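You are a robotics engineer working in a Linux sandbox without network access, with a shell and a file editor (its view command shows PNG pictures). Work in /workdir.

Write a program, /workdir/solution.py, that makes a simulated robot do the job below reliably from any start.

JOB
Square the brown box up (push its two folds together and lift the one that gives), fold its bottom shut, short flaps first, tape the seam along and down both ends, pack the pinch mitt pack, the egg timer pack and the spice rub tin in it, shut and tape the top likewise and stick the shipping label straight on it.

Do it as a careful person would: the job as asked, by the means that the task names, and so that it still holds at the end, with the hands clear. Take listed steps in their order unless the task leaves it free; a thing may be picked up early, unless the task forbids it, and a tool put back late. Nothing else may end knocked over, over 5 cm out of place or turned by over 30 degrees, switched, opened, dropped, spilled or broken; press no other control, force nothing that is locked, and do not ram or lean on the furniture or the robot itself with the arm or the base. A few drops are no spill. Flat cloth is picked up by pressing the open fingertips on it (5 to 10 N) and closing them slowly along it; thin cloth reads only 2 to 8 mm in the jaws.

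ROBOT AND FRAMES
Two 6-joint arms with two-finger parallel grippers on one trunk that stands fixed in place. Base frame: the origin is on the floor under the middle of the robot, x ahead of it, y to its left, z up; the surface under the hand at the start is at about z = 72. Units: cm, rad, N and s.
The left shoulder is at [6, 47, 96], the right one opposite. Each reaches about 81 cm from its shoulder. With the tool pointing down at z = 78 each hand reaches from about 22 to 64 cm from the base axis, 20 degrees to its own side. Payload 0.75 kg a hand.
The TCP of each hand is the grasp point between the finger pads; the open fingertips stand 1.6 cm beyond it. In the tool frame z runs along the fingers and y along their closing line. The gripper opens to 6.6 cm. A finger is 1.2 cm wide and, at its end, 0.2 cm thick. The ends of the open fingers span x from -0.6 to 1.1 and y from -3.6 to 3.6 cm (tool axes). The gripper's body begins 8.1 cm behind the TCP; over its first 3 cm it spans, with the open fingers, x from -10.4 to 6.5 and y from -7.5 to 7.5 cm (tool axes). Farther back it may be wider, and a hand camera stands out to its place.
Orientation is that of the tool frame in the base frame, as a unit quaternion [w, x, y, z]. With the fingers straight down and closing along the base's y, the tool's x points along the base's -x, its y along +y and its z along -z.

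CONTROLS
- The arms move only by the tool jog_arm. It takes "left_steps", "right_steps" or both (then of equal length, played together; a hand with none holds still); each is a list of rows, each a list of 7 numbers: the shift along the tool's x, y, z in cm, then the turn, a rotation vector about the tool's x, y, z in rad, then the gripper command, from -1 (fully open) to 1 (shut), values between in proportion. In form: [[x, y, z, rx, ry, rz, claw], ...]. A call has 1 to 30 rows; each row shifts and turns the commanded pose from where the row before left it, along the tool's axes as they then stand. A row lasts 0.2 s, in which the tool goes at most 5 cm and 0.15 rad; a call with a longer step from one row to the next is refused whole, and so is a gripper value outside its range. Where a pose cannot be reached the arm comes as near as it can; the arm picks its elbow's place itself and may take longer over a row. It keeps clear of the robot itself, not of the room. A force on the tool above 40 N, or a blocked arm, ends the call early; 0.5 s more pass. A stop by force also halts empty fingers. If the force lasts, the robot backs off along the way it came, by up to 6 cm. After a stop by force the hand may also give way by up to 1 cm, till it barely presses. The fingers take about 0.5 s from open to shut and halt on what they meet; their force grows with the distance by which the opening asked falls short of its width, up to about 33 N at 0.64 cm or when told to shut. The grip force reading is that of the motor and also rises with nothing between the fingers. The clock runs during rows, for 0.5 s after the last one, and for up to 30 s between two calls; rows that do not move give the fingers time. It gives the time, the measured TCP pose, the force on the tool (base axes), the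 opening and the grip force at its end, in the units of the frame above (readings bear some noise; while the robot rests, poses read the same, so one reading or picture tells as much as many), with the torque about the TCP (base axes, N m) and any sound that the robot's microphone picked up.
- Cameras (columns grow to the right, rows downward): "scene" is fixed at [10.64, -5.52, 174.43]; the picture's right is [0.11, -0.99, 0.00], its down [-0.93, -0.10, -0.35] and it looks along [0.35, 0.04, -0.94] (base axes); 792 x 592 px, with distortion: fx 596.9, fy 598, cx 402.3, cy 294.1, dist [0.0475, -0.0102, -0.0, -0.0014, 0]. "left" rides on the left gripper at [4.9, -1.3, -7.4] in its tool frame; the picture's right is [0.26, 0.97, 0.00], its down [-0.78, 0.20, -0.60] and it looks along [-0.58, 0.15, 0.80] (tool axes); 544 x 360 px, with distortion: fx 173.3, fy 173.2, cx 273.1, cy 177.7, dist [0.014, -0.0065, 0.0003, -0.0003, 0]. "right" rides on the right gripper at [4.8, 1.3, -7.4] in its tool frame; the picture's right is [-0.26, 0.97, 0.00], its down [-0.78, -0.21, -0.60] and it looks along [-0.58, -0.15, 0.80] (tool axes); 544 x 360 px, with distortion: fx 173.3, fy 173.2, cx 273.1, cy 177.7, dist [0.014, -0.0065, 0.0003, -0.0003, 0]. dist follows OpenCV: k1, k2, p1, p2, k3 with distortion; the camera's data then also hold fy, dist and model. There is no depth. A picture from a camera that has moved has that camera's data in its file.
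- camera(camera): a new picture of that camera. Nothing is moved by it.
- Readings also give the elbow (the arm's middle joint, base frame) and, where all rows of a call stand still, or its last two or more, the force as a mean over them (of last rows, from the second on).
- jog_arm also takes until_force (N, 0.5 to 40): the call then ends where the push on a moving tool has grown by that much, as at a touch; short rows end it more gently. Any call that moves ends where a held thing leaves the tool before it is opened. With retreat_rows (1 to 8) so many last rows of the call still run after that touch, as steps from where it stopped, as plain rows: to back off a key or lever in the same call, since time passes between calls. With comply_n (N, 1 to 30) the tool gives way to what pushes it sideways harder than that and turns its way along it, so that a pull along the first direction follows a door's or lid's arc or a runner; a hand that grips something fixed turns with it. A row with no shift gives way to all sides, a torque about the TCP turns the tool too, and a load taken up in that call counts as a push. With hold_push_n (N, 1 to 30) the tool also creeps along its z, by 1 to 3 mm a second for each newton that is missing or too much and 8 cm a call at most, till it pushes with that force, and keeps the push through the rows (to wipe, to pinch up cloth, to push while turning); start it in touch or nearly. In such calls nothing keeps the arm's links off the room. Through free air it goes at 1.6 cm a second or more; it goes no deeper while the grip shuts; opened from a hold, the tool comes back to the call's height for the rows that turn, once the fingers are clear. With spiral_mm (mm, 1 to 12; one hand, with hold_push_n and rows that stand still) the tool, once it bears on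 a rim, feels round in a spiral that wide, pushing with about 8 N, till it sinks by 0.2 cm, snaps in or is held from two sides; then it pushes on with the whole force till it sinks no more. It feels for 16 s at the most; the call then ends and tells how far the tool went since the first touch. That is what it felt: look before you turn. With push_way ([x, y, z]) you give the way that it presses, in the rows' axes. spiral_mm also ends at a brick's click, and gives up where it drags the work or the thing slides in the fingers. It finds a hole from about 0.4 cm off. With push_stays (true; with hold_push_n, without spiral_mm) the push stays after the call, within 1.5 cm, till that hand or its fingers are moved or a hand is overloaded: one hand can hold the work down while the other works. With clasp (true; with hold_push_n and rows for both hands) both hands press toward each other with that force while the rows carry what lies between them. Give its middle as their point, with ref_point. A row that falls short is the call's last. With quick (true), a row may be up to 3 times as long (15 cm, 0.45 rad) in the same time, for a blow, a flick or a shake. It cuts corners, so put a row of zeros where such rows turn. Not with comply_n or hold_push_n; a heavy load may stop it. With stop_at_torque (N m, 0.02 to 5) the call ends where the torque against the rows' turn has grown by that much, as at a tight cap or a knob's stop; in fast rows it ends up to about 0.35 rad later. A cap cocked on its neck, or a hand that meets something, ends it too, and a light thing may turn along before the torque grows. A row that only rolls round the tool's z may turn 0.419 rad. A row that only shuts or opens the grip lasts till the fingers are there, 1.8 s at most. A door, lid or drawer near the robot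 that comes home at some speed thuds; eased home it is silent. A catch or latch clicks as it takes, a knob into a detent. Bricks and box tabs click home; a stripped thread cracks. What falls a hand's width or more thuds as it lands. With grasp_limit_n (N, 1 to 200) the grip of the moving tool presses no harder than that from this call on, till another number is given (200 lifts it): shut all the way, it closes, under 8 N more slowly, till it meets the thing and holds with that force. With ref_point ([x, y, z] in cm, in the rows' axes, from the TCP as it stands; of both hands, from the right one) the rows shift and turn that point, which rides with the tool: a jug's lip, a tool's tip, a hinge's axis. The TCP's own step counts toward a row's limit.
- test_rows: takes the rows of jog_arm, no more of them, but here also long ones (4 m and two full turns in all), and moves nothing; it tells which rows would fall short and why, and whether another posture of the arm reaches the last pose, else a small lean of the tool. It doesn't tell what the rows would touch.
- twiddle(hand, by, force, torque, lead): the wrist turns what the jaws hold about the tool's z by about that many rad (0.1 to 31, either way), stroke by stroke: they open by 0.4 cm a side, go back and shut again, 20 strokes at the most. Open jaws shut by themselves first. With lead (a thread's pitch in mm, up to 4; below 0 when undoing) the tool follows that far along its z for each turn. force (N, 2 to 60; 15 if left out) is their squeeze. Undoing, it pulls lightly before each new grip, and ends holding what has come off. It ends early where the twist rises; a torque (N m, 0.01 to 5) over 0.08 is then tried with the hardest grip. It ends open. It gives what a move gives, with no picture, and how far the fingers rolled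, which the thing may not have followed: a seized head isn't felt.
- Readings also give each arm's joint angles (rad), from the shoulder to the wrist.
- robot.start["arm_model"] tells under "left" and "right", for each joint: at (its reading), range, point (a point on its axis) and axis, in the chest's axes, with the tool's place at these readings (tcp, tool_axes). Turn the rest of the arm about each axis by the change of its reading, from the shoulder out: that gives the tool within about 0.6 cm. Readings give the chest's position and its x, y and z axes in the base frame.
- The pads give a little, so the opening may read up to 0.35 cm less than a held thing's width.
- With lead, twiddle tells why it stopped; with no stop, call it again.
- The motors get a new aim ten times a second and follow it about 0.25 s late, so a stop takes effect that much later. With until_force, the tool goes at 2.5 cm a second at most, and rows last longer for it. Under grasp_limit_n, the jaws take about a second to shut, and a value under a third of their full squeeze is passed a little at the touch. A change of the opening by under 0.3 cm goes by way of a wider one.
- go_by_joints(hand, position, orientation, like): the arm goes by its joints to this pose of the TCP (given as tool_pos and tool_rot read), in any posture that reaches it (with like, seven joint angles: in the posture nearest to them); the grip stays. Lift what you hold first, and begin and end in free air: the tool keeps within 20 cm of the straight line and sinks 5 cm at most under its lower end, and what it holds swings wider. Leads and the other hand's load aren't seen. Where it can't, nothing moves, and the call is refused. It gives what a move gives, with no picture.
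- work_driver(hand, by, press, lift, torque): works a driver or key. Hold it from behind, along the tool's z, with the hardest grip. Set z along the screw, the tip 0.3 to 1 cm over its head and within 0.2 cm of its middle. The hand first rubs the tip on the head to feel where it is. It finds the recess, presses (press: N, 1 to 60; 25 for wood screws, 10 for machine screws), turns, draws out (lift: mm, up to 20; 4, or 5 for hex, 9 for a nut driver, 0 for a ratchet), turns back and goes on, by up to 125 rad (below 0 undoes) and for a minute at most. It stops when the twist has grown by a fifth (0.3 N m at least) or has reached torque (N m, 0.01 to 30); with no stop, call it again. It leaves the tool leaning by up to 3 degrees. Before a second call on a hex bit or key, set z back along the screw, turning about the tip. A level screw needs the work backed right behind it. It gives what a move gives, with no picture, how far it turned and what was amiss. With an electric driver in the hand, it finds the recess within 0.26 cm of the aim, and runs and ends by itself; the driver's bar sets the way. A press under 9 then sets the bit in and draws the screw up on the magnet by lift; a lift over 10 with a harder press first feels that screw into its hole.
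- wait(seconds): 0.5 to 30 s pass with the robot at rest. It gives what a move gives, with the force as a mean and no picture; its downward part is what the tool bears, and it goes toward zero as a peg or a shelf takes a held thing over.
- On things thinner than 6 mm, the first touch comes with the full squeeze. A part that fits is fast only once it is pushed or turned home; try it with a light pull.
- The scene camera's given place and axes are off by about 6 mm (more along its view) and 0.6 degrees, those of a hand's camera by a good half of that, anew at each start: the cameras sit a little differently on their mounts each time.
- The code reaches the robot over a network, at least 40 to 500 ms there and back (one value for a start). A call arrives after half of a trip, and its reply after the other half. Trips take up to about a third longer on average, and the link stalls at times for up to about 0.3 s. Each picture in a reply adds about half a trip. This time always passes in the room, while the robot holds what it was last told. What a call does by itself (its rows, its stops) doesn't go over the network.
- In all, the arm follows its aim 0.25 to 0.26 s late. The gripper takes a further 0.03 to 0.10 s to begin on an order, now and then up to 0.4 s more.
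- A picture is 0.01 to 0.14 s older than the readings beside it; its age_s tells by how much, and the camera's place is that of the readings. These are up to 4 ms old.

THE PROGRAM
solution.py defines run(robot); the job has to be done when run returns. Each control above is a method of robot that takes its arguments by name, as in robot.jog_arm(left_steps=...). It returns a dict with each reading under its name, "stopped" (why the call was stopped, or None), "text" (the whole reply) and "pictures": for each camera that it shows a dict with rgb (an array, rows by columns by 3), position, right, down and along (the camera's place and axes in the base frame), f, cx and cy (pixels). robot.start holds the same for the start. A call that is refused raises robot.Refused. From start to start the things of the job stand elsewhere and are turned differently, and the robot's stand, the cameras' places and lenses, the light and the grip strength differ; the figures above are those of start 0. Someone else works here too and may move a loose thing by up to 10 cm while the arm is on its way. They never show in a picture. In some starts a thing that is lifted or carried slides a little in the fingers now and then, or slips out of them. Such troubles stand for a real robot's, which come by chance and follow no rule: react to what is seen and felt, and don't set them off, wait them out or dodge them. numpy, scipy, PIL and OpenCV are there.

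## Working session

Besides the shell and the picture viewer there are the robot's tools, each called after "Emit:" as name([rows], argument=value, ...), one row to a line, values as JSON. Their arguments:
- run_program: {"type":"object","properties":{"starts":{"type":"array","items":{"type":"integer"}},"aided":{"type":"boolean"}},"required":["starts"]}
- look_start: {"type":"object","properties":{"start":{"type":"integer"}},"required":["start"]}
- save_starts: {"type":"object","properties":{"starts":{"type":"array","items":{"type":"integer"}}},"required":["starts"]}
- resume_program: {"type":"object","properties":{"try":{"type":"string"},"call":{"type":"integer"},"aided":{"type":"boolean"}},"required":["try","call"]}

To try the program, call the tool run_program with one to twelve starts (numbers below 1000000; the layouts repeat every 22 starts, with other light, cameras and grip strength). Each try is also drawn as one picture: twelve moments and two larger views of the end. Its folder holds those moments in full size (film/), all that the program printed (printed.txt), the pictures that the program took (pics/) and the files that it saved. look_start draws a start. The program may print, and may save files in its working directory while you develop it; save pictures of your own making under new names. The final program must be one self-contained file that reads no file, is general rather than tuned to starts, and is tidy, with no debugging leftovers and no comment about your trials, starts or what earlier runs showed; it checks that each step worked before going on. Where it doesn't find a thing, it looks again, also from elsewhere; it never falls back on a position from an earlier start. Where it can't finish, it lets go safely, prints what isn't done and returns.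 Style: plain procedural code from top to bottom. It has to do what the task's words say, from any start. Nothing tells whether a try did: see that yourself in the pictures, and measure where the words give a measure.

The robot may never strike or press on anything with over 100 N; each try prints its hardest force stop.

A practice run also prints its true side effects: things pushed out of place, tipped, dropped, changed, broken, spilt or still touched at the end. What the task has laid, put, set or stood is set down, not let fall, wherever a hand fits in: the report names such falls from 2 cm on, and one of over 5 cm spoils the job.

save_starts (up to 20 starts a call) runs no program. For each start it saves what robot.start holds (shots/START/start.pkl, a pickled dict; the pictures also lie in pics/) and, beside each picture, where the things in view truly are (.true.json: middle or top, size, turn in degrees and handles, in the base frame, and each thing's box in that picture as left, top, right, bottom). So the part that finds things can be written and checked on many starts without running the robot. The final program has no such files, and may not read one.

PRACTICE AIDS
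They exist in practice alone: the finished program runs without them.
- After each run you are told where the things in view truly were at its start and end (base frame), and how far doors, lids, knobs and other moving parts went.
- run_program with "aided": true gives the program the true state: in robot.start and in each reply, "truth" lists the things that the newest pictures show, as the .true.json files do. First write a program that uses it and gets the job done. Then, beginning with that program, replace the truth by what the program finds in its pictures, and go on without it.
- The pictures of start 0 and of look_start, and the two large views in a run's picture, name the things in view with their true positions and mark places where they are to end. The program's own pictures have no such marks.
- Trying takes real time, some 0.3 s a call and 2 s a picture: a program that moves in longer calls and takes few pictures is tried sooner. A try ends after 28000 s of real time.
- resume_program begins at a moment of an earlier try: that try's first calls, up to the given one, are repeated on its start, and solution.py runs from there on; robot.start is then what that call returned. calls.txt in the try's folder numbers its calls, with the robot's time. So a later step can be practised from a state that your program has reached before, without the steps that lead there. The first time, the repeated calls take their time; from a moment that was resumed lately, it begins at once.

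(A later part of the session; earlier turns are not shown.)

```bash
cd /workdir; cat src/25_plan.py src/30_see.py
```

```text
# ---------------------------------------------------------------- keeping clear of things

def hand_points(hand, opening):
    """Points on the outside of the gripper, in tool axes."""
    half = opening / 2
    one_side = [(-0.4, half, 1.6), (0.9, half, 1.6), (-1.3, half + 1.1, -2), (2.0, half + 1.1, -2),
                (-2.3, half + 2.2, -5.5), (3.3, half + 2.2, -5.5), (-2.3, half, -5.5), (3.3, half, -5.5),
                (-2, 7.5, -8.1), (2, 7.5, -8.1), (-2, 7.5, -11), (2, 7.5, -11), (-2, 3.7, -8.1), (2, 3.7, -8.1),
                (4.5, 3, -10.5), (-10.4, 2.2, -11.8), (-8.5, 2.2, -10), (-6, 2.2, -12), (-7.5, 2.2, -15.5),
                (3, 3, -15), (-3, 3, -15), (3, 3.5, -21), (-3, 3.5, -21)]
    lens = [(x, SIDE[hand] * y, z) for x, y, z in ((6.5, 1.3, -8), (5, 1.3, -6.9), (5.5, 2.6, -8), (5.5, 0, -8))]
    return np.vstack([one_side, V(*one_side) * V(1, -1, 1), lens])


def arm_cloud(hand, q, opening=None):
    """Points on the gripper, on what it holds and under the forearm."""
    elbow, wrist = arm_points(hand, q)[:2]
    p, R = true_pose(hand, q)
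    points = hand_points(hand, S['grip'][hand] if opening is None else opening)
    points = np.vstack([points, S['held'].get(hand, np.zeros((0, 3)))])
    return np.vstack([points @ R.T + p, [elbow + (wrist - elbow) * t - 3.5 * UP for t in (0.3, 0.55, 0.8)]])


def block(middle, size, R=np.eye(3)):
    return V(*middle), R, V(*size) / 2


def clearance(points, blocks):
    """The least distance of any point from any block; below zero where one is inside."""
    least = np.inf
    for middle, R, half in blocks:
        d = np.abs((points - middle) @ R) - half
        least = min(least, (np.linalg.norm(np.maximum(d, 0), axis=1) + np.minimum(d.max(1), 0)).min())
    return least


def room(without=()):
    return [one for name, blocks in S['room'].items() if name not in without for one in blocks]


def other_arm(hand):
    """Blocks around the other hand and its forearm."""
    other = HANDS[hand == 'left']
    elbow, wrist, p, R = arm_points(other, S['aim'][other])
    blocks = [block(p + R @ V(0.3, 0, -3), (5, S['grip'][other] + 4, 9), R), block(p + R @ V(1.5, 0, -9.5), (9, 15, 4), R),
              block(p + R @ V(-3.5, 0, -13), (14, 6, 6), R), block(p + R @ V(0, 0, -19), (7, 7, 8), R),
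              block((elbow + wrist) / 2, (7, 7, 30), frame(wrist - elbow, np.cross(UP, wrist - elbow)))]
    if other in S['held']:
        low, high = S['held'][other].min(0), S['held'][other].max(0)
        blocks.append(block(p + R @ (low + high) / 2, high - low, R))
    return blocks


def path_clearance(hand, path, blocks):
    return clearance(np.vstack([arm_cloud(hand, q) for q in path]), blocks)


def pointing(hand, p, target, roll=0.0):
    """Joint angles that put the tool at p, pointing at a target, with this angle of the last joint."""
    z = unit(target - p)
    for q in sorted(postures(hand, p, frame(z, V(0.3, 1, 0.1))), key=lambda q: abs(q[3])):
        q[5] = roll
        if allowed(q, 0.1):
            return q
    return None


def raised(hand, q, by):
    p, R = true_pose(hand, q)
    back = unit((shoulder(hand) - p) * V(1, 1, 0))
    for draw in (0, 0.5, 1):
        up = joints_for(hand, (p + (UP + draw * back) * by, R), q)
        if allowed(up):
            return up
    return q


def ease(hand, way, blocks=(), opening=None):
    """How easily an arm follows a list of tool poses (below 0: not at all), and from which joint angles."""
    rows = [way[0]] + straight({hand: way[0]}, {hand: way}, 3.0, 0.12)[hand]
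    best = (-np.inf, None)
    for q in joints_for(hand, way[0]):
        path = follow(hand, rows, q)
        if path is not None:
            path = np.array(path)
            spare = np.minimum(path - Q_LOW, Q_HIGH - path).min(0)
            score = min(1, np.abs(path[:, 4]).min() / 0.45, spare.min() / 0.2, (path[:, 2].min() - CRANK) / 0.4)
            if blocks:
                score = min(score, clearance(np.vstack([arm_cloud(hand, q, opening) for q in path]), blocks) / 2)
            best = max(best, (score - 0.02 * np.abs(path[:, 3]).mean(), q), key=lambda entry: entry[0])
    return best


def choose(hand, way_for, options, without=(), opening=None):
    """The option whose way the arm follows best, earlier ones preferred, and the joint angles to begin from."""
    best, blocks = (0, None, None), room(without)
    for option in options:
        score, q = ease(hand, way_for(option), blocks, opening)
        if score > best[0] + (0.05 if best[2] is not None else 0):
            best = score, option, q
        if score > 0.9:
            break
    note('   choose', hand, best[:2])
    if best[2] is None:
        raise Trouble('the %s hand has no way to do the next step' % hand)
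    return best[1:]


def travel(hand, goal, opening=None, without=(), margin=2.5):
    """Takes a hand through free air to a tool pose or to joint angles, by the joints and clear of things."""
    if opening is not None:
        S['grip'][hand] = opening
    start, blocks = S['aim'][hand], room(without) + other_arm(hand)
    goals = joints_for(hand, goal) if isinstance(goal, tuple) else [goal]
    if not goals:
        raise Trouble('a place is out of the %s hand\'s reach' % hand)
    end = min(goals, key=lambda q: np.abs(q - start).sum() + abs(q[3]))
    need = min(margin, path_clearance(hand, [start], blocks) - 0.3, path_clearance(hand, [end], blocks) - 0.3)
    routes = [[]] + [[raised(hand, start, by), raised(hand, end, by)] for by in (5, 10, 18)]
    for x, y, z in ((32, 22, 106), (30, 36, 108)):
        p = V(x, -y * SIDE[hand], z)
        via = pointing(hand, p, p - UP, (start[5] + end[5]) / 2)
        routes += [[via], [raised(hand, start, 10), via, raised(hand, end, 10)]]
    best = (-np.inf, None)
    for route in routes:
        stops = [start] + route + [end]
        path = [q for a, b in zip(stops, stops[1:]) for q in joint_line(hand, a, b)]
        best = max(best, (path_clearance(hand, path, blocks), path), key=lambda entry: entry[0])
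        if best[0] >= need:
            break
    if best[0] < min(need, 0.5) - 0.7:
        raise Trouble('the %s hand finds no free way' % hand)
    if run_joints(hand, best[1]) and run_joints(hand, joint_line(hand, S['aim'][hand], end)):
        raise Trouble('the %s hand was stopped on its way' % hand)


def park(hand):
    p = V(30, -34 * SIDE[hand], 104)
    travel(hand, pointing(hand, p, p - UP))


# ---------------------------------------------------------------- cameras

FINGER_PARTS = (((0.1, 0, 1.7), (1.5, 0.3, 1.7), (3.0, 0, -4.3), (2.9, 1.6, -4.3), (-1.4, 0, -5.5), (-0.5, 0, -6.6)),
                ((3.6, 0, -5.0), (3.3, 2.2, -4.5), (3.4, 2.4, -6.0), (3.0, 0, -6.7), (-0.5, 0, -6.7), (2.8, 2.0, -6.9)))


def project(cam, points):
    d = np.asarray(points, float) - cam['position']
    z = np.maximum(d @ cam['along'], 0.05)
    x, y = np.clip(d @ cam['right'] / z, -6, 6), np.clip(d @ cam['down'] / z, -6, 6)
    k1, k2, p1, p2 = cam['dist'][:4]
    r2 = np.minimum(x * x + y * y, 3.8)
    radial = 1 + k1 * r2 + k2 * r2 * r2
    return np.stack([cam['cx'] + cam['f'] * (x * radial + 2 * p1 * x * y + p2 * (r2 + 2 * x * x)),
                     cam['cy'] + cam['fy'] * (y * radial + p1 * (r2 + 2 * y * y) + 2 * p2 * x * y)], -1)


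def rays(cam, pixels):
    K = np.array([[cam['f'], 0, cam['cx']], [0, cam['fy'], cam['cy']], [0, 0, 1.0]])
    flat = cv2.undistortPoints(np.asarray(pixels, float).reshape(-1, 1, 2), K, V(*cam['dist'])).reshape(-1, 2)
    return flat[:, :1] * cam['right'] + flat[:, 1:] * cam['down'] + cam['along']


def on_plane(cam, pixels, point, normal=UP):
    d = rays(cam, pixels)
    return cam['position'] + d * ((point - cam['position']) @ normal / (d @ normal))[:, None]


def sample(image, pixels):
    pixels = np.asarray(pixels, np.float32)
    if pixels.ndim == 2:
        return sample(image, pixels[None])[0]
    return cv2.remap(image, pixels[..., 0], pixels[..., 1], cv2.INTER_LINEAR)


def nudged(cam, by):
    """The camera shifted by by[:3] and turned by by[3:] about its pivot (for a hand, the TCP)."""
    R = rot(by[3:6])
    return dict(cam, position=cam['pivot'] + by[:3] + R @ (cam['position'] - cam['pivot']),
                right=R @ cam['right'], down=R @ cam['down'], along=R @ cam['along'])


def hand_error(hand, q, error):
    """The shift and turn from a hand camera's given pose to its real one."""
    (p0, R0), (p, R) = forward(hand, q), true_pose(hand, q, error)
    return np.r_[p + R @ error[12:15] - p0, rotvec(R @ rot(error[15:18]) @ R0.T)]


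def prepared(name, picture):
    """A picture with its colour planes, what the fingers leave free of it, and its corrected camera."""
    cam = {key: picture[key] for key in ('rgb', 'position', 'right', 'down', 'along', 'f', 'fy', 'cx', 'cy', 'dist')}
    cam['soft'] = cv2.GaussianBlur(picture['rgb'].astype(np.float32), (0, 0), 0.7)
    cam['hsv'] = cv2.cvtColor(cam['soft'] / 255, cv2.COLOR_RGB2HSV)
    free = np.ones(cam['rgb'].shape[:2], np.uint8)
    if name == 'scene':
        cam['pivot'], correction = cam['position'], S.get('scene error', np.zeros(6))
    else:
        p, R = read_pose(name)
        for side in (-1, 1):
            for part in FINGER_PARTS:
                corners = (V(*part) + V(0, gap(name) / 2, 0)) * V(1, side, 1) @ R.T + p
                cv2.fillConvexPoly(free, cv2.convexHull(project(cam, corners).astype(np.int32)), 0)
        cam.update(pivot=p, joints=joints(name))
        correction = hand_error(name, cam['joints'], S['error'][name])
    cam['free'] = cv2.erode(free, np.ones((7, 7), np.uint8), borderValue=0).astype(np.float32)
    return dict(nudged(cam, correction), name=name, given=cam, pivot=cam['pivot'] + correction[:3])


def look(name):
    return prepared(name, S['robot'].camera(camera=name)['pictures'][name])


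def coloured(cam, hue, saturation, value):
    """The mask of pixels within these ranges; the hue's may pass through 0 degrees."""
    h, s, v = np.moveaxis(cam['hsv'], -1, 0)
    return (((h - hue[0]) % 360 <= (hue[1] - hue[0]) % 360) & (s >= saturation[0]) & (s <= saturation[1])
            & (v >= value[0]) & (v <= value[1])).astype(np.float32)


def card_mask(cam, darkest=0.35):
    return coloured(cam, (22, 50), (0.22, 0.62), (darkest, 1))


def uncovered(cam):
    """The mask of pixels that show no dark part of the robot."""
    dark = ((cam['hsv'][..., 1] < 0.25) & (cam['hsv'][..., 2] < 0.42)).astype(np.uint8)
    dark = cv2.dilate(cv2.morphologyEx(dark, cv2.MORPH_OPEN, np.ones((7, 7), np.uint8)), np.ones((5, 5), np.uint8))
    return cam['free'] * (1 - dark)


def edge_points(edges, spacing=0.6):
    """Points along edges (start, end, outward direction), with each one's tangent and outward direction."""
    rows = []
    for a, b, outward in edges:
        a, b = V(*a), V(*b)
        n = max(2, int(np.linalg.norm(b - a) / spacing))
        rows += [(a + (b - a) * t, unit(b - a), V(*outward)) for t in (np.arange(n) + 0.5) / n]
    return np.array(rows).transpose(1, 0, 2)


def find_edges(cam, points, tangents, outward, reach, inside, free):
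    """Beside each projected point, the nearest strong edge that has the right colour on its inner side."""
    centre = project(cam, points)
    along = project(cam, points + 0.1 * tangents) - centre
    normal = np.stack([along[:, 1], -along[:, 0]], 1) / (np.linalg.norm(along, axis=1)[:, None] + 1e-9)
    normal *= np.sign(((project(cam, points + 0.1 * outward) - centre) * normal).sum(1) + 1e-9)[:, None]
    offsets = np.linspace(-reach, reach, int(min(8 * reach, 80)) + 1)
    line = centre[:, None] + offsets[None, :, None] * normal[:, None]
    step = 0.7 * normal[:, None]
    strength = np.linalg.norm(sample(cam['soft'], line + step) - sample(cam['soft'], line - step), axis=2)
    score = np.minimum(strength, 54 + 0.1 * strength) * np.exp(-0.5 * (offsets / reach) ** 2)
    score *= sample(inside, line - 2.5 * normal[:, None]) * sample(free, line)
    best = score.argmax(1)
    return line[np.arange(len(best)), best], normal, score.max(1) > 12, sample(free, centre) > 0.5


def fit_edges(cams, shape, start, spread, inside, reaches, slack=(0.25, 0.006)):
    """Fits a shape's numbers, and a small error of each camera, to the edges in the pictures.

    shape(numbers) gives edge points, tangents and outward directions, and a function that tells which of
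    them a camera can see. Returns the numbers, the cameras' errors, the count and the share of the
    visible points that lie on an edge, and the information matrix.
    """
    n = len(start)
    x0 = np.r_[start, np.zeros(6 * len(cams))]
    weight = 1 / np.r_[spread, np.tile(np.repeat(slack, 3), len(cams))]
    masks, x = [(inside(cam), uncovered(cam)) for cam in cams], x0.copy()

    def posed(x):
        return [nudged(cam, x[n + 6 * i:n + 6 * i + 6]) for i, cam in enumerate(cams)]

    for reach in reaches:
        points, tangents, outward, seen_by = shape(x[:n])
        found, visible = [], 0
        for cam, mask in zip(posed(x), masks):
            target, normal, good, free = find_edges(cam, points, tangents, outward, reach, *mask)
            seen = seen_by(cam) & ((points - cam['position']) @ cam['along'] > 2)
            found.append((good & seen, target[good & seen], normal[good & seen]))
            visible += (seen & free).sum()

        def misses(x):
            points = shape(x[:n])[0]
            return np.concatenate([((project(cam, points[use]) - target) * normal).sum(1)
                                   for cam, (use, target, normal) in zip(posed(x), found)])

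        scale = max(0.5, reach / 4)
        miss = misses(x)
        J = np.column_stack([(misses(x + 1e-4 * e) - miss) / 1e-4 for e in np.eye(len(x))])
        dx = np.zeros(len(x))
        for _ in range(8):
            w = 1 / (1 + ((miss + J @ dx) / scale) ** 2) / (2 * scale) ** 2
            information = J.T @ (J * w[:, None]) + np.diag(weight ** 2)
            dx = -np.linalg.solve(information, J.T @ (w * miss) + weight ** 2 * (x - x0))
        x = x + dx
    hits = int((np.abs(misses(x)) < 1.0).sum())
    return x[:n], x[n:].reshape(-1, 6), hits, hits / max(visible, 1), information
```

```bash
cd /workdir; cat src/40_flat.py src/45_survey.py src/55_box.py src/60_gun.py
```

```text
# ---------------------------------------------------------------- the flat box, and measuring the arms against it

def flat_edges():
    """The edges of the flat box's upper layer: x from the lower long wall's middle toward the right fold."""
    edges = []
    for s in (1, -1):
        for a, b, outward in (((-11.6, 12.8), (3.6, 12.8), (0, 1)), ((4.4, 13.15), (27.6, 13.15), (0, 1)),
                              ((-11.7, 5.5), (-11.7, 12.6), (-1, 0)), ((27.7, 5.5), (27.7, 13), (1, 0)),
                              ((3.72, 5.5), (3.72, 12.6), (1, 0)), ((4.28, 5.5), (4.28, 12.6), (-1, 0))):
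            ends = [(x, y * s, np.interp(x, (-12, 4), (0.78, 1.3))) for x, y in (a, b)]
            edges.append((*ends, (outward[0], outward[1] * s, 0)))
    return edge_points(edges)


FLAT = flat_edges()


def flat_shape(place):
    points, tangents, outward = FLAT @ rz(place[2]).T
    return points + V(place[0], place[1], TABLE), tangents, outward, lambda cam: np.ones(len(points), bool)


def search_flat(cam):
    """The place (x, y, heading) where a card-coloured rectangle of the flat box's size shows best."""
    colour, free = card_mask(cam, 0.45), uncovered(cam)
    vote = np.where(free > 0, 2 * colour - 1, 0).astype(np.float32)
    kernel = np.full((32, 46), -1.0, np.float32)
    kernel[3:-3, 3:-3] = 0.5
    u, v = np.meshgrid(np.arange(-55, 56.0), np.arange(-45, 46.0))
    best = (-np.inf, None)
    for heading in np.radians(np.arange(-135, -44, 3)):
        grid = np.stack([u, v, 0 * u], -1) @ rz(heading).T + V(40, -20, TABLE + 1)
        score = cv2.matchTemplate(sample(vote, project(cam, grid)), kernel, cv2.TM_CCORR)
        i, j = np.unravel_index(score.argmax(), score.shape)
        middle = (grid[i + 15, j + 22] + grid[i + 16, j + 23]) / 2 - 8 * rz(heading)[:, 0]
        best = max(best, (score[i, j], (middle[0], middle[1], heading)), key=lambda entry: entry[0])
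    return V(*best[1])


def camera_against_flat(cam, place):
    """How a camera's given pose has to be shifted and turned to see the flat box at this place."""
    hand, best = cam['name'] != 'scene', None
    for reaches in ((8, 5, 3, 2, 2), (18, 12, 8, 5, 3, 2, 2), (32, 24, 16, 10, 6, 3, 2, 2)):
        _, errors, hits, share, information = fit_edges([cam], lambda _: flat_shape(place), [], [], card_mask,
                                                        reaches, (1.5, 0.06) if hand else (1.5, 0.015))
        if best is None or hits > best[0]:
            best = hits, share, nudged(cam, errors[0]), information
        if share > 0.85:
            break
    hits, share, real, information = best
    if hits < 70 or share < 0.6:
        return None
    given = cam['given']
    R = sum(np.outer(real[k], given[k]) for k in ('right', 'down', 'along'))
    shift = real['position'] - given['pivot'] - R @ (given['position'] - given['pivot'])
    floor = np.diag(np.repeat((0.15, 0.004) if hand else (0.03, 0.0005), 3) ** 2)
    weight = np.linalg.cholesky(np.linalg.inv(np.linalg.inv(information) + floor)).T
    return dict(name=cam['name'], joints=given.get('joints'), pivot=given['pivot'], place=place,
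                shift=shift, turn=R, weight=weight)


ERROR_SPREAD = np.r_[np.radians([0.8, 0.8, 1.2, 2.5, 0.8, 1.8]), [0.6] * 3, [0.018] * 3, [0.2] * 3, [0.005] * 3]


def calibrate(views, place):
    """Finds the box's place and the errors of both arms and the scene camera that agree with all views."""
    spread = np.r_[[20, 20, 1], ERROR_SPREAD, ERROR_SPREAD, [0.5] * 3, [0.008] * 3]
    start = np.r_[place, np.zeros(42)]

    def misses(x):
        out = [(x - start) / spread]
        for view in views:
            R = rz(x[2] - view['place'][2])
            pivot = R @ (view['pivot'] + view['shift'] - V(*view['place'][:2], 0)) + V(x[0], x[1], 0)
            if view['name'] == 'scene':
                model = x[39:]
            else:
                model = hand_error(view['name'], view['joints'], x[3:21] if view['name'] == 'left' else x[21:39])
            miss = view['weight'] @ np.r_[pivot - view['pivot'] - model[:3], rotvec(R @ view['turn']) - model[3:]]
            out.append(miss / (1 + miss @ miss / 40) ** 0.25)
        return np.concatenate(out)

    guess = np.r_[place, S['error']['left'], S['error']['right'], S.get('scene error', np.zeros(6))]
    x = least_squares(misses, guess, x_scale=spread, max_nfev=12).x
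    S['error'], S['scene error'] = {'left': x[3:21], 'right': x[21:39]}, x[39:]
    return x[:3]


VIEWS = {'right': (((-4, -6, 24), 0.3), ((0, -22, 18), 0.0), ((-2, -18, 18), 1.6), ((-13, -6, 20), 1.7),
                   ((-2, 6, 22), 0.2), ((-4, -2, 22), -1.4)),
         'left': (((-6, 18, 24), 0.3), ((2, 26, 17), 0.0), ((0, 24, 18), 1.6), ((-12, 20, 20), 1.5),
                  ((-10, 14, 18), -1.4), ((2, 28, 26), -1.2))}


def survey():
    """Finds the flat box and looks at it from several postures of each arm, which tells the arms' errors."""
    scene = prepared('scene', S['robot'].start['pictures']['scene'])
    place = fit_edges([scene], flat_shape, search_flat(scene), (3, 3, 0.1), card_mask, (12, 8, 5, 3, 2))[0]
    views = [view for view in [camera_against_flat(scene, place)] if view]
    S['pictures'] = [scene]
    for hand in HANDS:
        park(HANDS[hand == 'left'])
        for offset, roll in VIEWS[hand]:
            middle = V(place[0], place[1], TABLE) + 8 * rz(place[2])[:, 0]
            p = middle + offset
            p[0] = np.clip(p[0], 28, 44)
            for _ in range(8):
                q = pointing(hand, p, middle, roll)
                if q is not None and q[2] > 0.6:
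                    break
                p = p + 3 * unit((shoulder(hand) - p) * V(0.3, 1, 0))
            travel(hand, q)
            S['pictures'].append(look(hand))
            view = camera_against_flat(S['pictures'][-1], place)
            if view:
                views.append(view)
                place = calibrate(views, place)
    S['flat'] = place
    return views




# ---------------------------------------------------------------- turning the box and creasing its flaps

LONG, WIDE, HIGH, FLAP = 12.4, 8.4, 5.05, 8.2  # half the outer length, width and wall height; a flap's length


def box_axes(place):
    """The box's middle on the table, its long axis (to the right) and its cross axis (away from the robot)."""
    along = rz(place[2])[:, 0]
    return V(place[0], place[1], TABLE), along, np.cross(UP, along)


def both(way):
    """The arguments of move for a function that gives each hand's way."""
    return {hand: way(hand) for hand in HANDS}


def end_grasp(hand, style, middle, heading, swing, out):
    """An open hand with one fingertip so far out from an end wall and the other, which keeps it square, a little more."""
    lean, offset, side = style
    along = rz(heading)[:, 0]
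    outward = along * SIDE[hand]
    radial = UP * cosd(swing + offset) + np.cross(UP, along) * sind(swing + offset)
    spread = np.cross(radial, along)
    R = turn(np.cross(spread, outward), 3) @ frame(-outward * cosd(lean) - radial * sind(lean), side * SIDE[hand] * spread)
    return at_tip(middle + outward * (LONG + 0.4 + out), R, -3.4 * side * SIDE[hand])


def quarter_turn(place, goal, start, end, near, low=0.0):
    """Clasps the box by its end walls, lets it swing near side up as it rises, and sets it down at goal.

    start and end tell how far the box reaches below the middle of its walls before and after; the fingertips
    are that much nearer and lower than this middle, so that the box hangs straight under them.
    """
    def stop(angle, lift, out):
        at = place + (goal - place) * angle / 90
        middle, _, across = box_axes(at)
        height = (start - low) * cosd(angle) + (end + near) * sind(angle)
        return middle - across * np.interp(angle, (0, 90), (near, low)) + UP * (height + lift), at[2], angle - 45, out

    top = np.hypot(start - low, end + near) - end - near + 1.5
    stops = [stop(0, 0, 2), stop(0, 0, -1.3)] + [stop(angle, 1.5, -1.3) for angle in range(10, 61, 10)]
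    stops += [stop(75, top + 0.3, -1.3), stop(90, top, -1.3), stop(90, -0.2, -1.3), stop(90, -0.2, 2.5)]
    ways = {}
    for hand in HANDS:
        def way(style):
            return [end_grasp(hand, style, *stop) for stop in stops]
        style, q = choose(hand, way, [(lean, offset, side) for lean in (40, 32, 24) for offset in (0, -12, 12) for side in (1, -1)], ['box'], 6.6)
        travel(hand, q, 6.6)
        ways[hand] = way(style)
    settle(*HANDS)
    for i, j, step in ((1, 2, 0.6), (2, 5, 1), (5, 8, 1), (8, 10, 1), (10, 11, 0.6), (11, 12, 0.6)):
        move(**both(lambda hand: ways[hand][i:j]), step=step, twist=0.1)
        show('turn'); state('turn%d' % j); true_box()


def slide_box(stops, rim):
    """Pinches a long flap with the right hand and slides the box from the first of these places through the others."""
    def pinch(at, side, height=0.0):
        middle, _, across = box_axes(at)
        return middle - across * 8.2 + UP * (rim + FLAP - 1.6 + height), frame(-UP, side * across)

    places = [a + (b - a) * k / 8 for a, b in zip(stops, stops[1:]) for k in range(1, 9)]

    def way(side):
        return [pinch(stops[0], side, 5), pinch(stops[0], side)] + [pinch(at, side) for at in places] + [pinch(stops[-1], side, 5)]

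    side, q = choose('right', way, (1, -1), ['box'], 5.0)
    travel('right', q, 5.0)
    settle('right')
    move(right=way(side)[1], step=1.2)
    set_grip('right', 0)
    move(right=way(side)[2:-1], step=1.0, twist=0.08)
    set_grip('right', 4.0)
    move(right=way(side)[-1], step=1.5)


def fold(place, rim, short):
    """Folds the short or the long pair of flaps, one with each hand, and holds them till the creases have set.

    The short flaps are bent well past shut, so that they stay down; the long ones come back to half shut.
    On these the fingertips slide toward the hinges as they push, which presses the box on the table.
    """
    middle, along, across = box_axes(place)
    opening = 2.0 if short else 3.0
    angles = (0, 15, 30, 45, 60, 90, 120, 155) if short else (0, 6, 12, 18, 24, 30, 37, 45, 55, 65, 77, 91)

    def pushing(hand, side, angle, off=0.0):
        outward = (along if short else -across) * SIDE[hand]
        flap, face = UP * cosd(angle) - outward * sind(angle), outward * cosd(angle) + UP * sind(angle)
        radius = 4.2 if short else np.interp(angle, (0, 12, 45, 90), (7.2, 6.5, 5.5, 5.8))
        R = frame(leaning(-outward, np.interp(angle, (0, 150), (50, 15)) if short else 45), np.cross(outward, UP) * side)
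        hinge = middle + (outward * 12 + UP * (rim - 0.6) if short else outward * 8 + UP * (rim - 0.2))
        return at_tip(hinge + flap * radius + face * (0.75 + off), R)

    def way(hand, side):
        return [shifted(pushing(hand, side, 0, 3), UP * 4), pushing(hand, side, 0, 2)] + [pushing(hand, side, a) for a in angles]

    sides = {}
    for hand in HANDS:
        sides[hand], q = choose(hand, lambda side: way(hand, side), (1, -1), ['box'], opening)
        travel(hand, q, opening)
    move(**both(lambda hand: way(hand, sides[hand])[1]), step=1.5)
    settle(*HANDS)
    for last, angle in zip(angles[:1] + angles, angles):
        move(**both(lambda hand: [pushing(hand, sides[hand], a) for a in np.linspace(last, angle, 4)[1:]]), step=0.6)
        if angle in (24, 45, 65, 90, angles[-1]): show('fold%d' % angle); state('')
        bear_up(*HANDS, reach=0 if short else np.interp(angle, (37, 55, 75), (3.3, 1.0, 0)))
    relax(*HANDS)
    S['robot'].wait(seconds=30)
    back = (135, 115, 95, 75) if short else (75, 55, 40)
    move(**both(lambda hand: [pushing(hand, sides[hand], angle) for angle in back] + [pushing(hand, sides[hand], back[-1], 11 if short else 5)]), step=1.5)


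# ---------------------------------------------------------------- the tape gun
# Its axes: u from the handle to the head, v to the left and w up, as it lies on the table.

ROLLER, ROLL = V(14.15, -5.05, 0), V(3.6, 0.8, 0)
GRIP, GUN_TO_TOOL = at_tip(V(-4.5, -1.7, -2.45), frame(-UP, V(0, 1, 0)))


def gun_points():
    angles = np.linspace(0, 2 * np.pi, 16, endpoint=False)
    ring = np.stack([np.cos(angles), np.sin(angles), 0 * angles], 1)
    return np.vstack([ROLLER + 1.2 * ring + V(0, 0, w) for w in (-2.9, 2.6)] + [ROLL + 5.5 * ring + V(0, 0, w) for w in (-2.5, 2.5)]
                     + [[(u, v, w) for v in (-2.8, -0.6) for u, w in ((-3.5, -2.9), (-15.3, -1.5), (-15.3, 1.5))]])


GUN = gun_points()


def gun_tool(roller, G):
    """The tool pose that puts the held gun's roller at a point, with the gun's axes G."""
    return roller + G @ (GRIP - ROLLER), G @ GUN_TO_TOOL


def upright(heading, lean):
    """The gun's axes when it stands on its roller and leans toward a level heading (rad), the way it is drawn."""
    way = rz(heading)[:, 0]
    u, w = -UP * cosd(lean) - way * sind(lean), np.cross(UP, way)
    return np.column_stack([u, np.cross(w, u), w])


def roll_over(p, G0):
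    """Tool poses that roll the gun up from its side, its head resting on the table."""
    way = []
    for angle in range(0, 91, 10):
        G = G0 @ turn((1, 0, 0), angle) @ turn((0, 0, 1), -np.interp(angle, (45, 90), (0, 20)))
        height = max(-((GUN - GRIP) @ G.T)[:, 2].min(), 0) if angle else p[2] - TABLE
        way.append((V(p[0], p[1], TABLE + height) - G0[:, 1] * 3 * angle / 90, G @ GUN_TO_TOOL))
    return way


def take_gun(middle, heading):
    G0 = rz(heading)
    p = middle + G0 @ (GRIP + V(0, 0.2, 0))
    way = roll_over(p, G0)
    way.append((way[-1][0] + UP * 17 + G0[:, 0] * 6, upright(heading + np.pi, 20) @ GUN_TO_TOOL))
    above = shifted(way[0], UP * 7)
    travel('right', ease('right', [above] + way)[1], 5.0)
    move(right=shifted(way[0], UP * 3), step=1.5)
    settle('right')
    move(right=way[0], step=1)
    settle('right')
    set_grip('right', 0)
    move(right=way[1:-1], step=1, twist=0.08)
    S['weight']['right'] = (V(3, -0.5, 0) - GRIP) @ GUN_TO_TOOL, UP * 4.0
    move(right=way[-1], step=1.5, twist=0.1)
    S['held']['right'] = (GUN - GRIP) @ GUN_TO_TOOL


def hold_flaps(place, top):
    """Presses both long flaps shut with the open left hand astride the near part of their seam."""
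    middle, along, across = box_axes(place)

    def astride(style, height):
        back = -along * cosd(style[0]) + across * sind(style[0])
        return at_tip(middle - along * 6 + UP * (top + height), frame(leaning(-back, 50), np.cross(UP, back) * style[1]))

    style, q = choose('left', lambda style: [astride(style, 8), astride(style, 0)],
                      [(angle, side) for angle in (25, 35, 45) for side in (-1, 1)], ['box'], 6.6)
    travel('left', q, 6.6)
    settle('left')
    move(left=astride(style, 2.5), step=0.7)
    move(left=pressing('left', astride(style, 0), middle - along * 6 + UP * top, -UP * 14), step=0.5)


def pin_box(place, top):
    """Moves the left hand from the seam to the left flap, where it presses the box on the table."""
    middle, along, across = box_axes(place)
    point, start = middle + across * 5.8 + UP * top, aim('left')
    R = frame(leaning(-across, 50), along * np.sign(start[1][:, 1] @ np.cross(UP, start[1][:, 2])) * np.sign(along @ np.cross(UP, -across)))
    up = shifted(start, UP * 4)
    move(left=[up, shifted(up, across * 7), at_tip(point + UP * 3, R)], grips={'left': 3.0}, step=2)
    settle('left')
    move(left=pressing('left', at_tip(point, R), point, -UP * 15), step=0.6)
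```

```bash
cd /workdir; cat dev/harness.py dev/mk.sh dev/L dev/load.py dev/tapehead.py dev/e26.py dev/e27.py dev/e21.py
```

```text
# ======== development harness ========
import pickle, sys, traceback, time
np.set_printoptions(precision=2, suppress=True, linewidth=170)
LOG = open('log.txt', 'w'); H = dict(n=0, pic=0, truth={})
def note(*a): print(*a, file=LOG); LOG.flush()
class Proxy:
    def __init__(s, r): s.r = r; s.start = r.start; s.Refused = r.Refused
    def __getattr__(s, k):
        def f(**a):
            r = getattr(s.r, k)(**a); H['n'] += 1
            if r.get('truth'): H['truth'] = {t['name']: t for t in r['truth']}
            if k == 'camera':
                H['pic'] = H['n']; H['last'] = r['pictures'][a['camera']]
                pickle.dump((H['last'], H['truth'], {x: y for x, y in S['reading'].items() if x not in ('pictures', 'text')}, S['error'], S.get('scene error')), open('%03d_%s.pkl' % (H['n'], a['camera']), 'wb'))
                cv2.imwrite('%03d_%s.png' % (H['n'], a['camera']), H['last']['rgb'][:, :, ::-1])
            else:
                x = [l for l in r['text'].split('\n') if not l.startswith(('clock', 'left_', 'right_', 'chest', 'left joints', 'right joints', 'truth', 'stops so'))]
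                if x: note('   call', H['n'], [l[:200] for l in x])
            return r
        return f
def show(tag='', hands=HANDS):
    for h in hands:
        p, R = pose(h); a = aim(h)
        note('%s [%d] %s tip' % (tag, H['n'], h[0]), tip(h), 'lag', p - a[0], np.round(np.degrees(rotvec(R @ a[1].T))), 'F', np.round(force(h)), 'T', V(*S['reading'][h + '_wrist_torque']), 'gap', gap(h), S['reading'][h + '_grip_force'])
def state(tag, *cams):
    T = {}
    for c in cams or ('scene',):
        S['robot'].camera(camera=c); T.update(H['truth'])
    o = ' '.join('%s:%.0f' % (''.join(w[0] for w in n.split()[2:]), t['now']) for n, t in sorted(T.items()) if 'now' in t)
    b = T.get('brown box'); note('# %s [%d] t%.0f' % (tag, H['n'], S['reading']['clock']), o, '|', b and (b['centre'], b['yaw'], b['tilt']))
    H['T'] = T
    return T
def checkpoint(name):
    d = {k: v for k, v in S.items() if k not in ('robot', 'reading', 'pictures')}
    pickle.dump((H['n'], d), open('cp_%s.pkl' % name, 'wb')); note('CHECKPOINT', name, H['n']); print('CP', name, H['n'])
def run(robot):
    begin(Proxy(robot))
    H['truth'] = {t['name']: t for t in robot.start.get('truth') or []}
    if RESUME:
        H['n'], d = pickle.load(open(RESUME, 'rb')); S.update(d); H['n'] = CALL or H['n']
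    try:
        experiment()
    except Exception:
        note(traceback.format_exc()); print(traceback.format_exc()[-600:])
def true_box(T=None):
    T = T or H['T']
    def pairs():
        g = lambda n: V(*T['brown box ' + n]['centre']) if 'brown box ' + n in T else None
        l, r, b, f = g('left wall'), g('right wall'), g('back wall'), V(*T['brown box']['centre']) if 'brown box' in T else None
        if l is not None and r is not None: return (l + r) / 2, np.arctan2(*(r - l)[1::-1])
        if b is not None and f is not None: return (b + f) / 2, np.radians(T['brown box']['yaw'])
    if pairs() is None:
        for c in ('left', 'right'):
            S['robot'].camera(camera=c); T.update(H['truth'])
    c, a = pairs(); note('   true box', c, np.degrees(a).round(1))
    return V(c[0], c[1], a)
_play = play; H['data'] = []
def play(paths, rest=1, **options):
    r = _play(paths, rest, **options)
    if not r:
        for h in paths:
            q = joints(h); H['data'].append((h, nearest_posture(h, *S['sent'][h], q), q, V(*S['reading'][h + '_ft_force']), V(*S['reading'][h + '_wrist_torque'])))
        pickle.dump(H['data'], open('data.pkl', 'wb'))
    return r
#!/bin/bash
# mk.sh experiment.py [checkpoint.pkl]
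cd /workdir; cat src/*.py dev/harness.py $1 > solution.py
if [ -n "$2" ]; then echo "RESUME = '/workdir/$2'" >> solution.py; else echo "RESUME = None" >> solution.py; fi
echo "CALL = ${3:-0}" >> solution.py
python3 -m py_compile solution.py
#!/bin/bash
cd /workdir; R=$(ls -d runs/* | tail -1); echo $R; cut -c1-${1:-170} $R/log.txt
import glob,pickle,json,sys,time
for f in sorted(glob.glob('/workdir/src/*.py')): exec(compile(open(f).read(),f,'exec'))
np.set_printoptions(precision=2, suppress=True, linewidth=170)
def TT(st):
    T={}
    for s in (st,(st+22)%44):
        if s>39: continue
        for c in ('left','right','scene'):
            for t in json.load(open(f'/workdir/shots/{s}/pics/000_{c}.true.json'))['things']: T.setdefault(t['name'],t)
    return T
class FakeRobot: pass
def fake(st):
    r=FakeRobot(); r.start=pickle.load(open(f'/workdir/shots/{st}/start.pkl','rb')); S.clear(); begin(r); return r
def shot(path):
    pic,T,rd,err,se=pickle.load(open(path,'rb')); S.update(reading=rd,error=err)
    if se is not None: S['scene error']=se
    return prepared(path.split('_')[-1][:-4],pic),T
def rectify(cam,origin,a,b,ar,br,k=30):
    u,v=np.meshgrid(np.arange(ar[0],ar[1],1/k),np.arange(br[1],br[0],-1/k))
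    im=cv2.remap(cam['rgb'],*[np.ascontiguousarray(x) for x in np.moveaxis(project(cam,origin+u[...,None]*a+v[...,None]*b).astype(np.float32),-1,0)],cv2.INTER_CUBIC)[:,:,::-1].copy()
    for x in range(int(np.ceil(ar[0])),int(ar[1])+1):
        for y in range(int(np.ceil(br[0])),int(br[1])+1):
            cv2.circle(im,(int((x-ar[0])*k),int((br[1]-y)*k)),2 if x%5==0 and y%5==0 else 1,(255,255,0) if x%5==0 or y%5==0 else (0,200,0),-1)
        if x%5==0: cv2.putText(im,str(x),(int((x-ar[0])*k),12),0,0.45,(255,0,0))
    for y in range(int(np.ceil(br[0])),int(br[1])+1):
        if y%5==0: cv2.putText(im,str(y),(0,int((br[1]-y)*k)),0,0.45,(255,0,0))
    return im
def boxblock(place, h=26.4): S['room']['box'] = [block((*place[:2], 72 + h / 2), (24.8, 16.8, h), rz(place[2]))]
def experiment():
    place = V(37.95, -11.85, np.radians(-4)); top = 18.5
    middle, along, across = box_axes(place)
    def gun(a, z, lean, fa=0, fz=0):
        p = middle - along * a + UP * (top + z)
        return pressing('right', gun_tool(p, upright(place[2] + np.pi, lean)), p, -along * fa + UP * fz)
    def go(*ways, cams=(), step=0.5, **k):
        r = move(right=[gun(*w) for w in ways], step=step, twist=0.06, **k); p, R = pose('right')
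        roller = p + R @ GUN_TO_TOOL @ (ROLLER - GRIP) - middle
        note(str(ways[-1]), r or '', '[%d] roller a %.2f z %.2f y %.2f' % (H['n'], -roller @ along, roller[2] - top, roller @ across), 'F', force('right').round(), 'T', V(*S['reading']['right_wrist_torque']), gap('right'))
        if cams: state('', *cams)
def boxblock(place, h=26.4): S['room']['box'] = [block((*place[:2], 72 + h / 2), (24.8, 16.8, h), rz(place[2]))]
def experiment():
    place = V(37.95, -11.85, np.radians(-4)); top = 18.5
    middle, along, across = box_axes(place)
    def gun(a, z, lean, fa=0, fz=0):
        p = middle - along * a + UP * (top + z)
        return pressing('right', gun_tool(p, upright(place[2] + np.pi, lean)), p, -along * fa + UP * fz)
    def go(*ways, cams=(), step=0.5, **k):
        r = move(right=[gun(*w) for w in ways], step=step, twist=0.06, **k); p, R = pose('right')
        roller = p + R @ GUN_TO_TOOL @ (ROLLER - GRIP) - middle
        note(str(ways[-1]), r or '', '[%d] roller a %.2f z %.2f y %.2f' % (H['n'], -roller @ along, roller[2] - top, roller @ across), 'F', force('right').round(), 'T', V(*S['reading']['right_wrist_torque']), gap('right'))
        if cams: state('', *cams)
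    go((-13.6, -4.5, 5)); go((-13.6, -4.5, 5, 6), rest=2); go((-13.6, -0.4, 5, 6, 1))
    go((-13.6, -0.1, 5, 3.5, 1), (-13.4, 0.8, 8, 2.5, 0), (-12.6, 1.2, 12, 1.5, -1), (-12, 1.2, 15, 1, -8)); go((-2, 1.2, 15, 0.7, -9), cams=['scene'])
    pin_box(place, top)
    go((4, 1.2, 22, 0.7, -9), (11.8, 1.2, 35, 0.7, -9)); go((12.6, 1.2, 37, 0.5, -6)); go((13.4, 0.9, 40, 0, -2), (14.2, 0, 45)); checkpoint('edge')
    go((13.6, -0.3, 45, -6.5, 0), rest=2); go((13.6, -3, 45, -6.5, -1)); go((13.6, -5.8, 45, -6.5, -1), cams=['scene', 'right']); checkpoint('down')
    go((13.6, -5.8, 35, -3, 0)); go((13.9, -5.8, 27, -3, 0)); go((14.1, -5.6, 20, -3, 0), cams=['scene']); go((14.3, -5.2, 12, -3, 0), cams=['scene']); go((17, -5, 15), cams=['scene']);  go((18, 4, 15), cams=['scene'], step=1)
    move(left=shifted(aim('left'), V(0, 8, 10)), step=2)
    move(right=shifted(aim('right'), V(14, -22, 3)), step=2); checkpoint('away')
    S['room']['box'] = [block((*place[:2], 81.2), (24.8, 16.8, 18.5), rz(place[2]))]
    for p, t in ((V(17, 3, 98), middle - along * 12.4 + UP * 5),):
        for roll in (0, 0.5, -0.5):
            q = pointing('left', p, t, roll)
            if q is not None: travel('left', q); state('look', 'left'); break
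        else: note('no posture', p)
def boxblock(place, h=26.4): S['room']['box'] = [block((*place[:2], 72 + h / 2), (24.8, 16.8, h), rz(place[2]))]
def experiment():
    place = V(37.95, -11.85, np.radians(-4)); top = 18.5
    middle, along, across = box_axes(place)
    def gun(a, z, lean, fa=0, fz=0):
        p = middle - along * a + UP * (top + z)
        return pressing('right', gun_tool(p, upright(place[2] + np.pi, lean)), p, -along * fa + UP * fz)
    def go(*ways, cams=(), step=0.5, **k):
        r = move(right=[gun(*w) for w in ways], step=step, twist=0.06, **k); p, R = pose('right')
        roller = p + R @ GUN_TO_TOOL @ (ROLLER - GRIP) - middle
        note(str(ways[-1]), r or '', '[%d] roller a %.2f z %.2f y %.2f' % (H['n'], -roller @ along, roller[2] - top, roller @ across), 'F', force('right').round(), 'T', V(*S['reading']['right_wrist_torque']), gap('right'))
        if cams: state('', *cams)
    global GRIP
    S['weight'] = {}; boxblock(place, 24); park('left')
    take_gun(V(42.2, -50.3, 74.9), np.radians(-7)); show('gun', ['right'])
    G = upright(np.pi, 10); roller = V(36, -10, 99)
    move(right=shifted(aim('right'), V(-2, 8, 8)), step=2); note(S['aim']['right'], joints_for('right', gun_tool(roller, G))); travel('right', gun_tool(roller, G)); settle('right')
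    grasp = (roller + G @ (V(-11.8, -1.7, 0) - ROLLER), frame(G[:, 2], G[:, 1]))
    if grasp[1][2, 0] > 0: grasp = (grasp[0], frame(G[:, 2], -G[:, 1]))
    travel('left', shifted(grasp, -G[:, 2] * 8), 5.0); move(left=grasp, step=1.5); settle('left'); set_grip('left', 0); show('both'); state('', 'scene')
    old = GRIP; GRIP = V(-5.2, -1.7, -3.9)
    w = S['weight'].pop('right'); set_grip('right', 3.6); show('open')
    move(right=gun_tool(roller, G), step=1); settle('right'); set_grip('right', 0); show('deep'); state('', 'scene', 'right')
    S['weight']['right'] = (V(3, -0.5, 0) - GRIP) @ GUN_TO_TOOL, UP * 4.0; S['held']['right'] = (GUN - GRIP) @ GUN_TO_TOOL
    set_grip('left', 5); move(left=shifted(grasp, -G[:, 2] * 12), step=2)
    move(right=gun(-18, 9, 5), step=2)
    hold_flaps(place, top); boxblock(place, 19)
    move(right=gun(-16, -5, 5), step=1); state('ready', 'right', 'scene'); checkpoint('ready')
    go((-13.6, -5, 5))
    for f in (4, 5, 6, 7, 8, 9, 10):
        go((-13.6, -5, 5, f), rest=2)
    state('', 'right'); go((-14.6, -5, 5)); state('', 'right')
def boxblock(place, h=26.4): S['room']['box'] = [block((*place[:2], 72 + h / 2), (24.8, 16.8, h), rz(place[2]))]
def experiment():
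    state('0'); place = true_box(); goal = V(38, -11, np.radians(-3)); boxblock(place)
    fold(place, 18.3, True); state('short'); place = true_box(); checkpoint('short'); boxblock(place)
    park('left')
    slide_box([place, V(38, -13, goal[2]), goal], 18.3); state('slid'); place = true_box(); checkpoint('slid'); boxblock(place)
    fold(place, 18.3, False); state('long'); place = true_box(); checkpoint('long')
```

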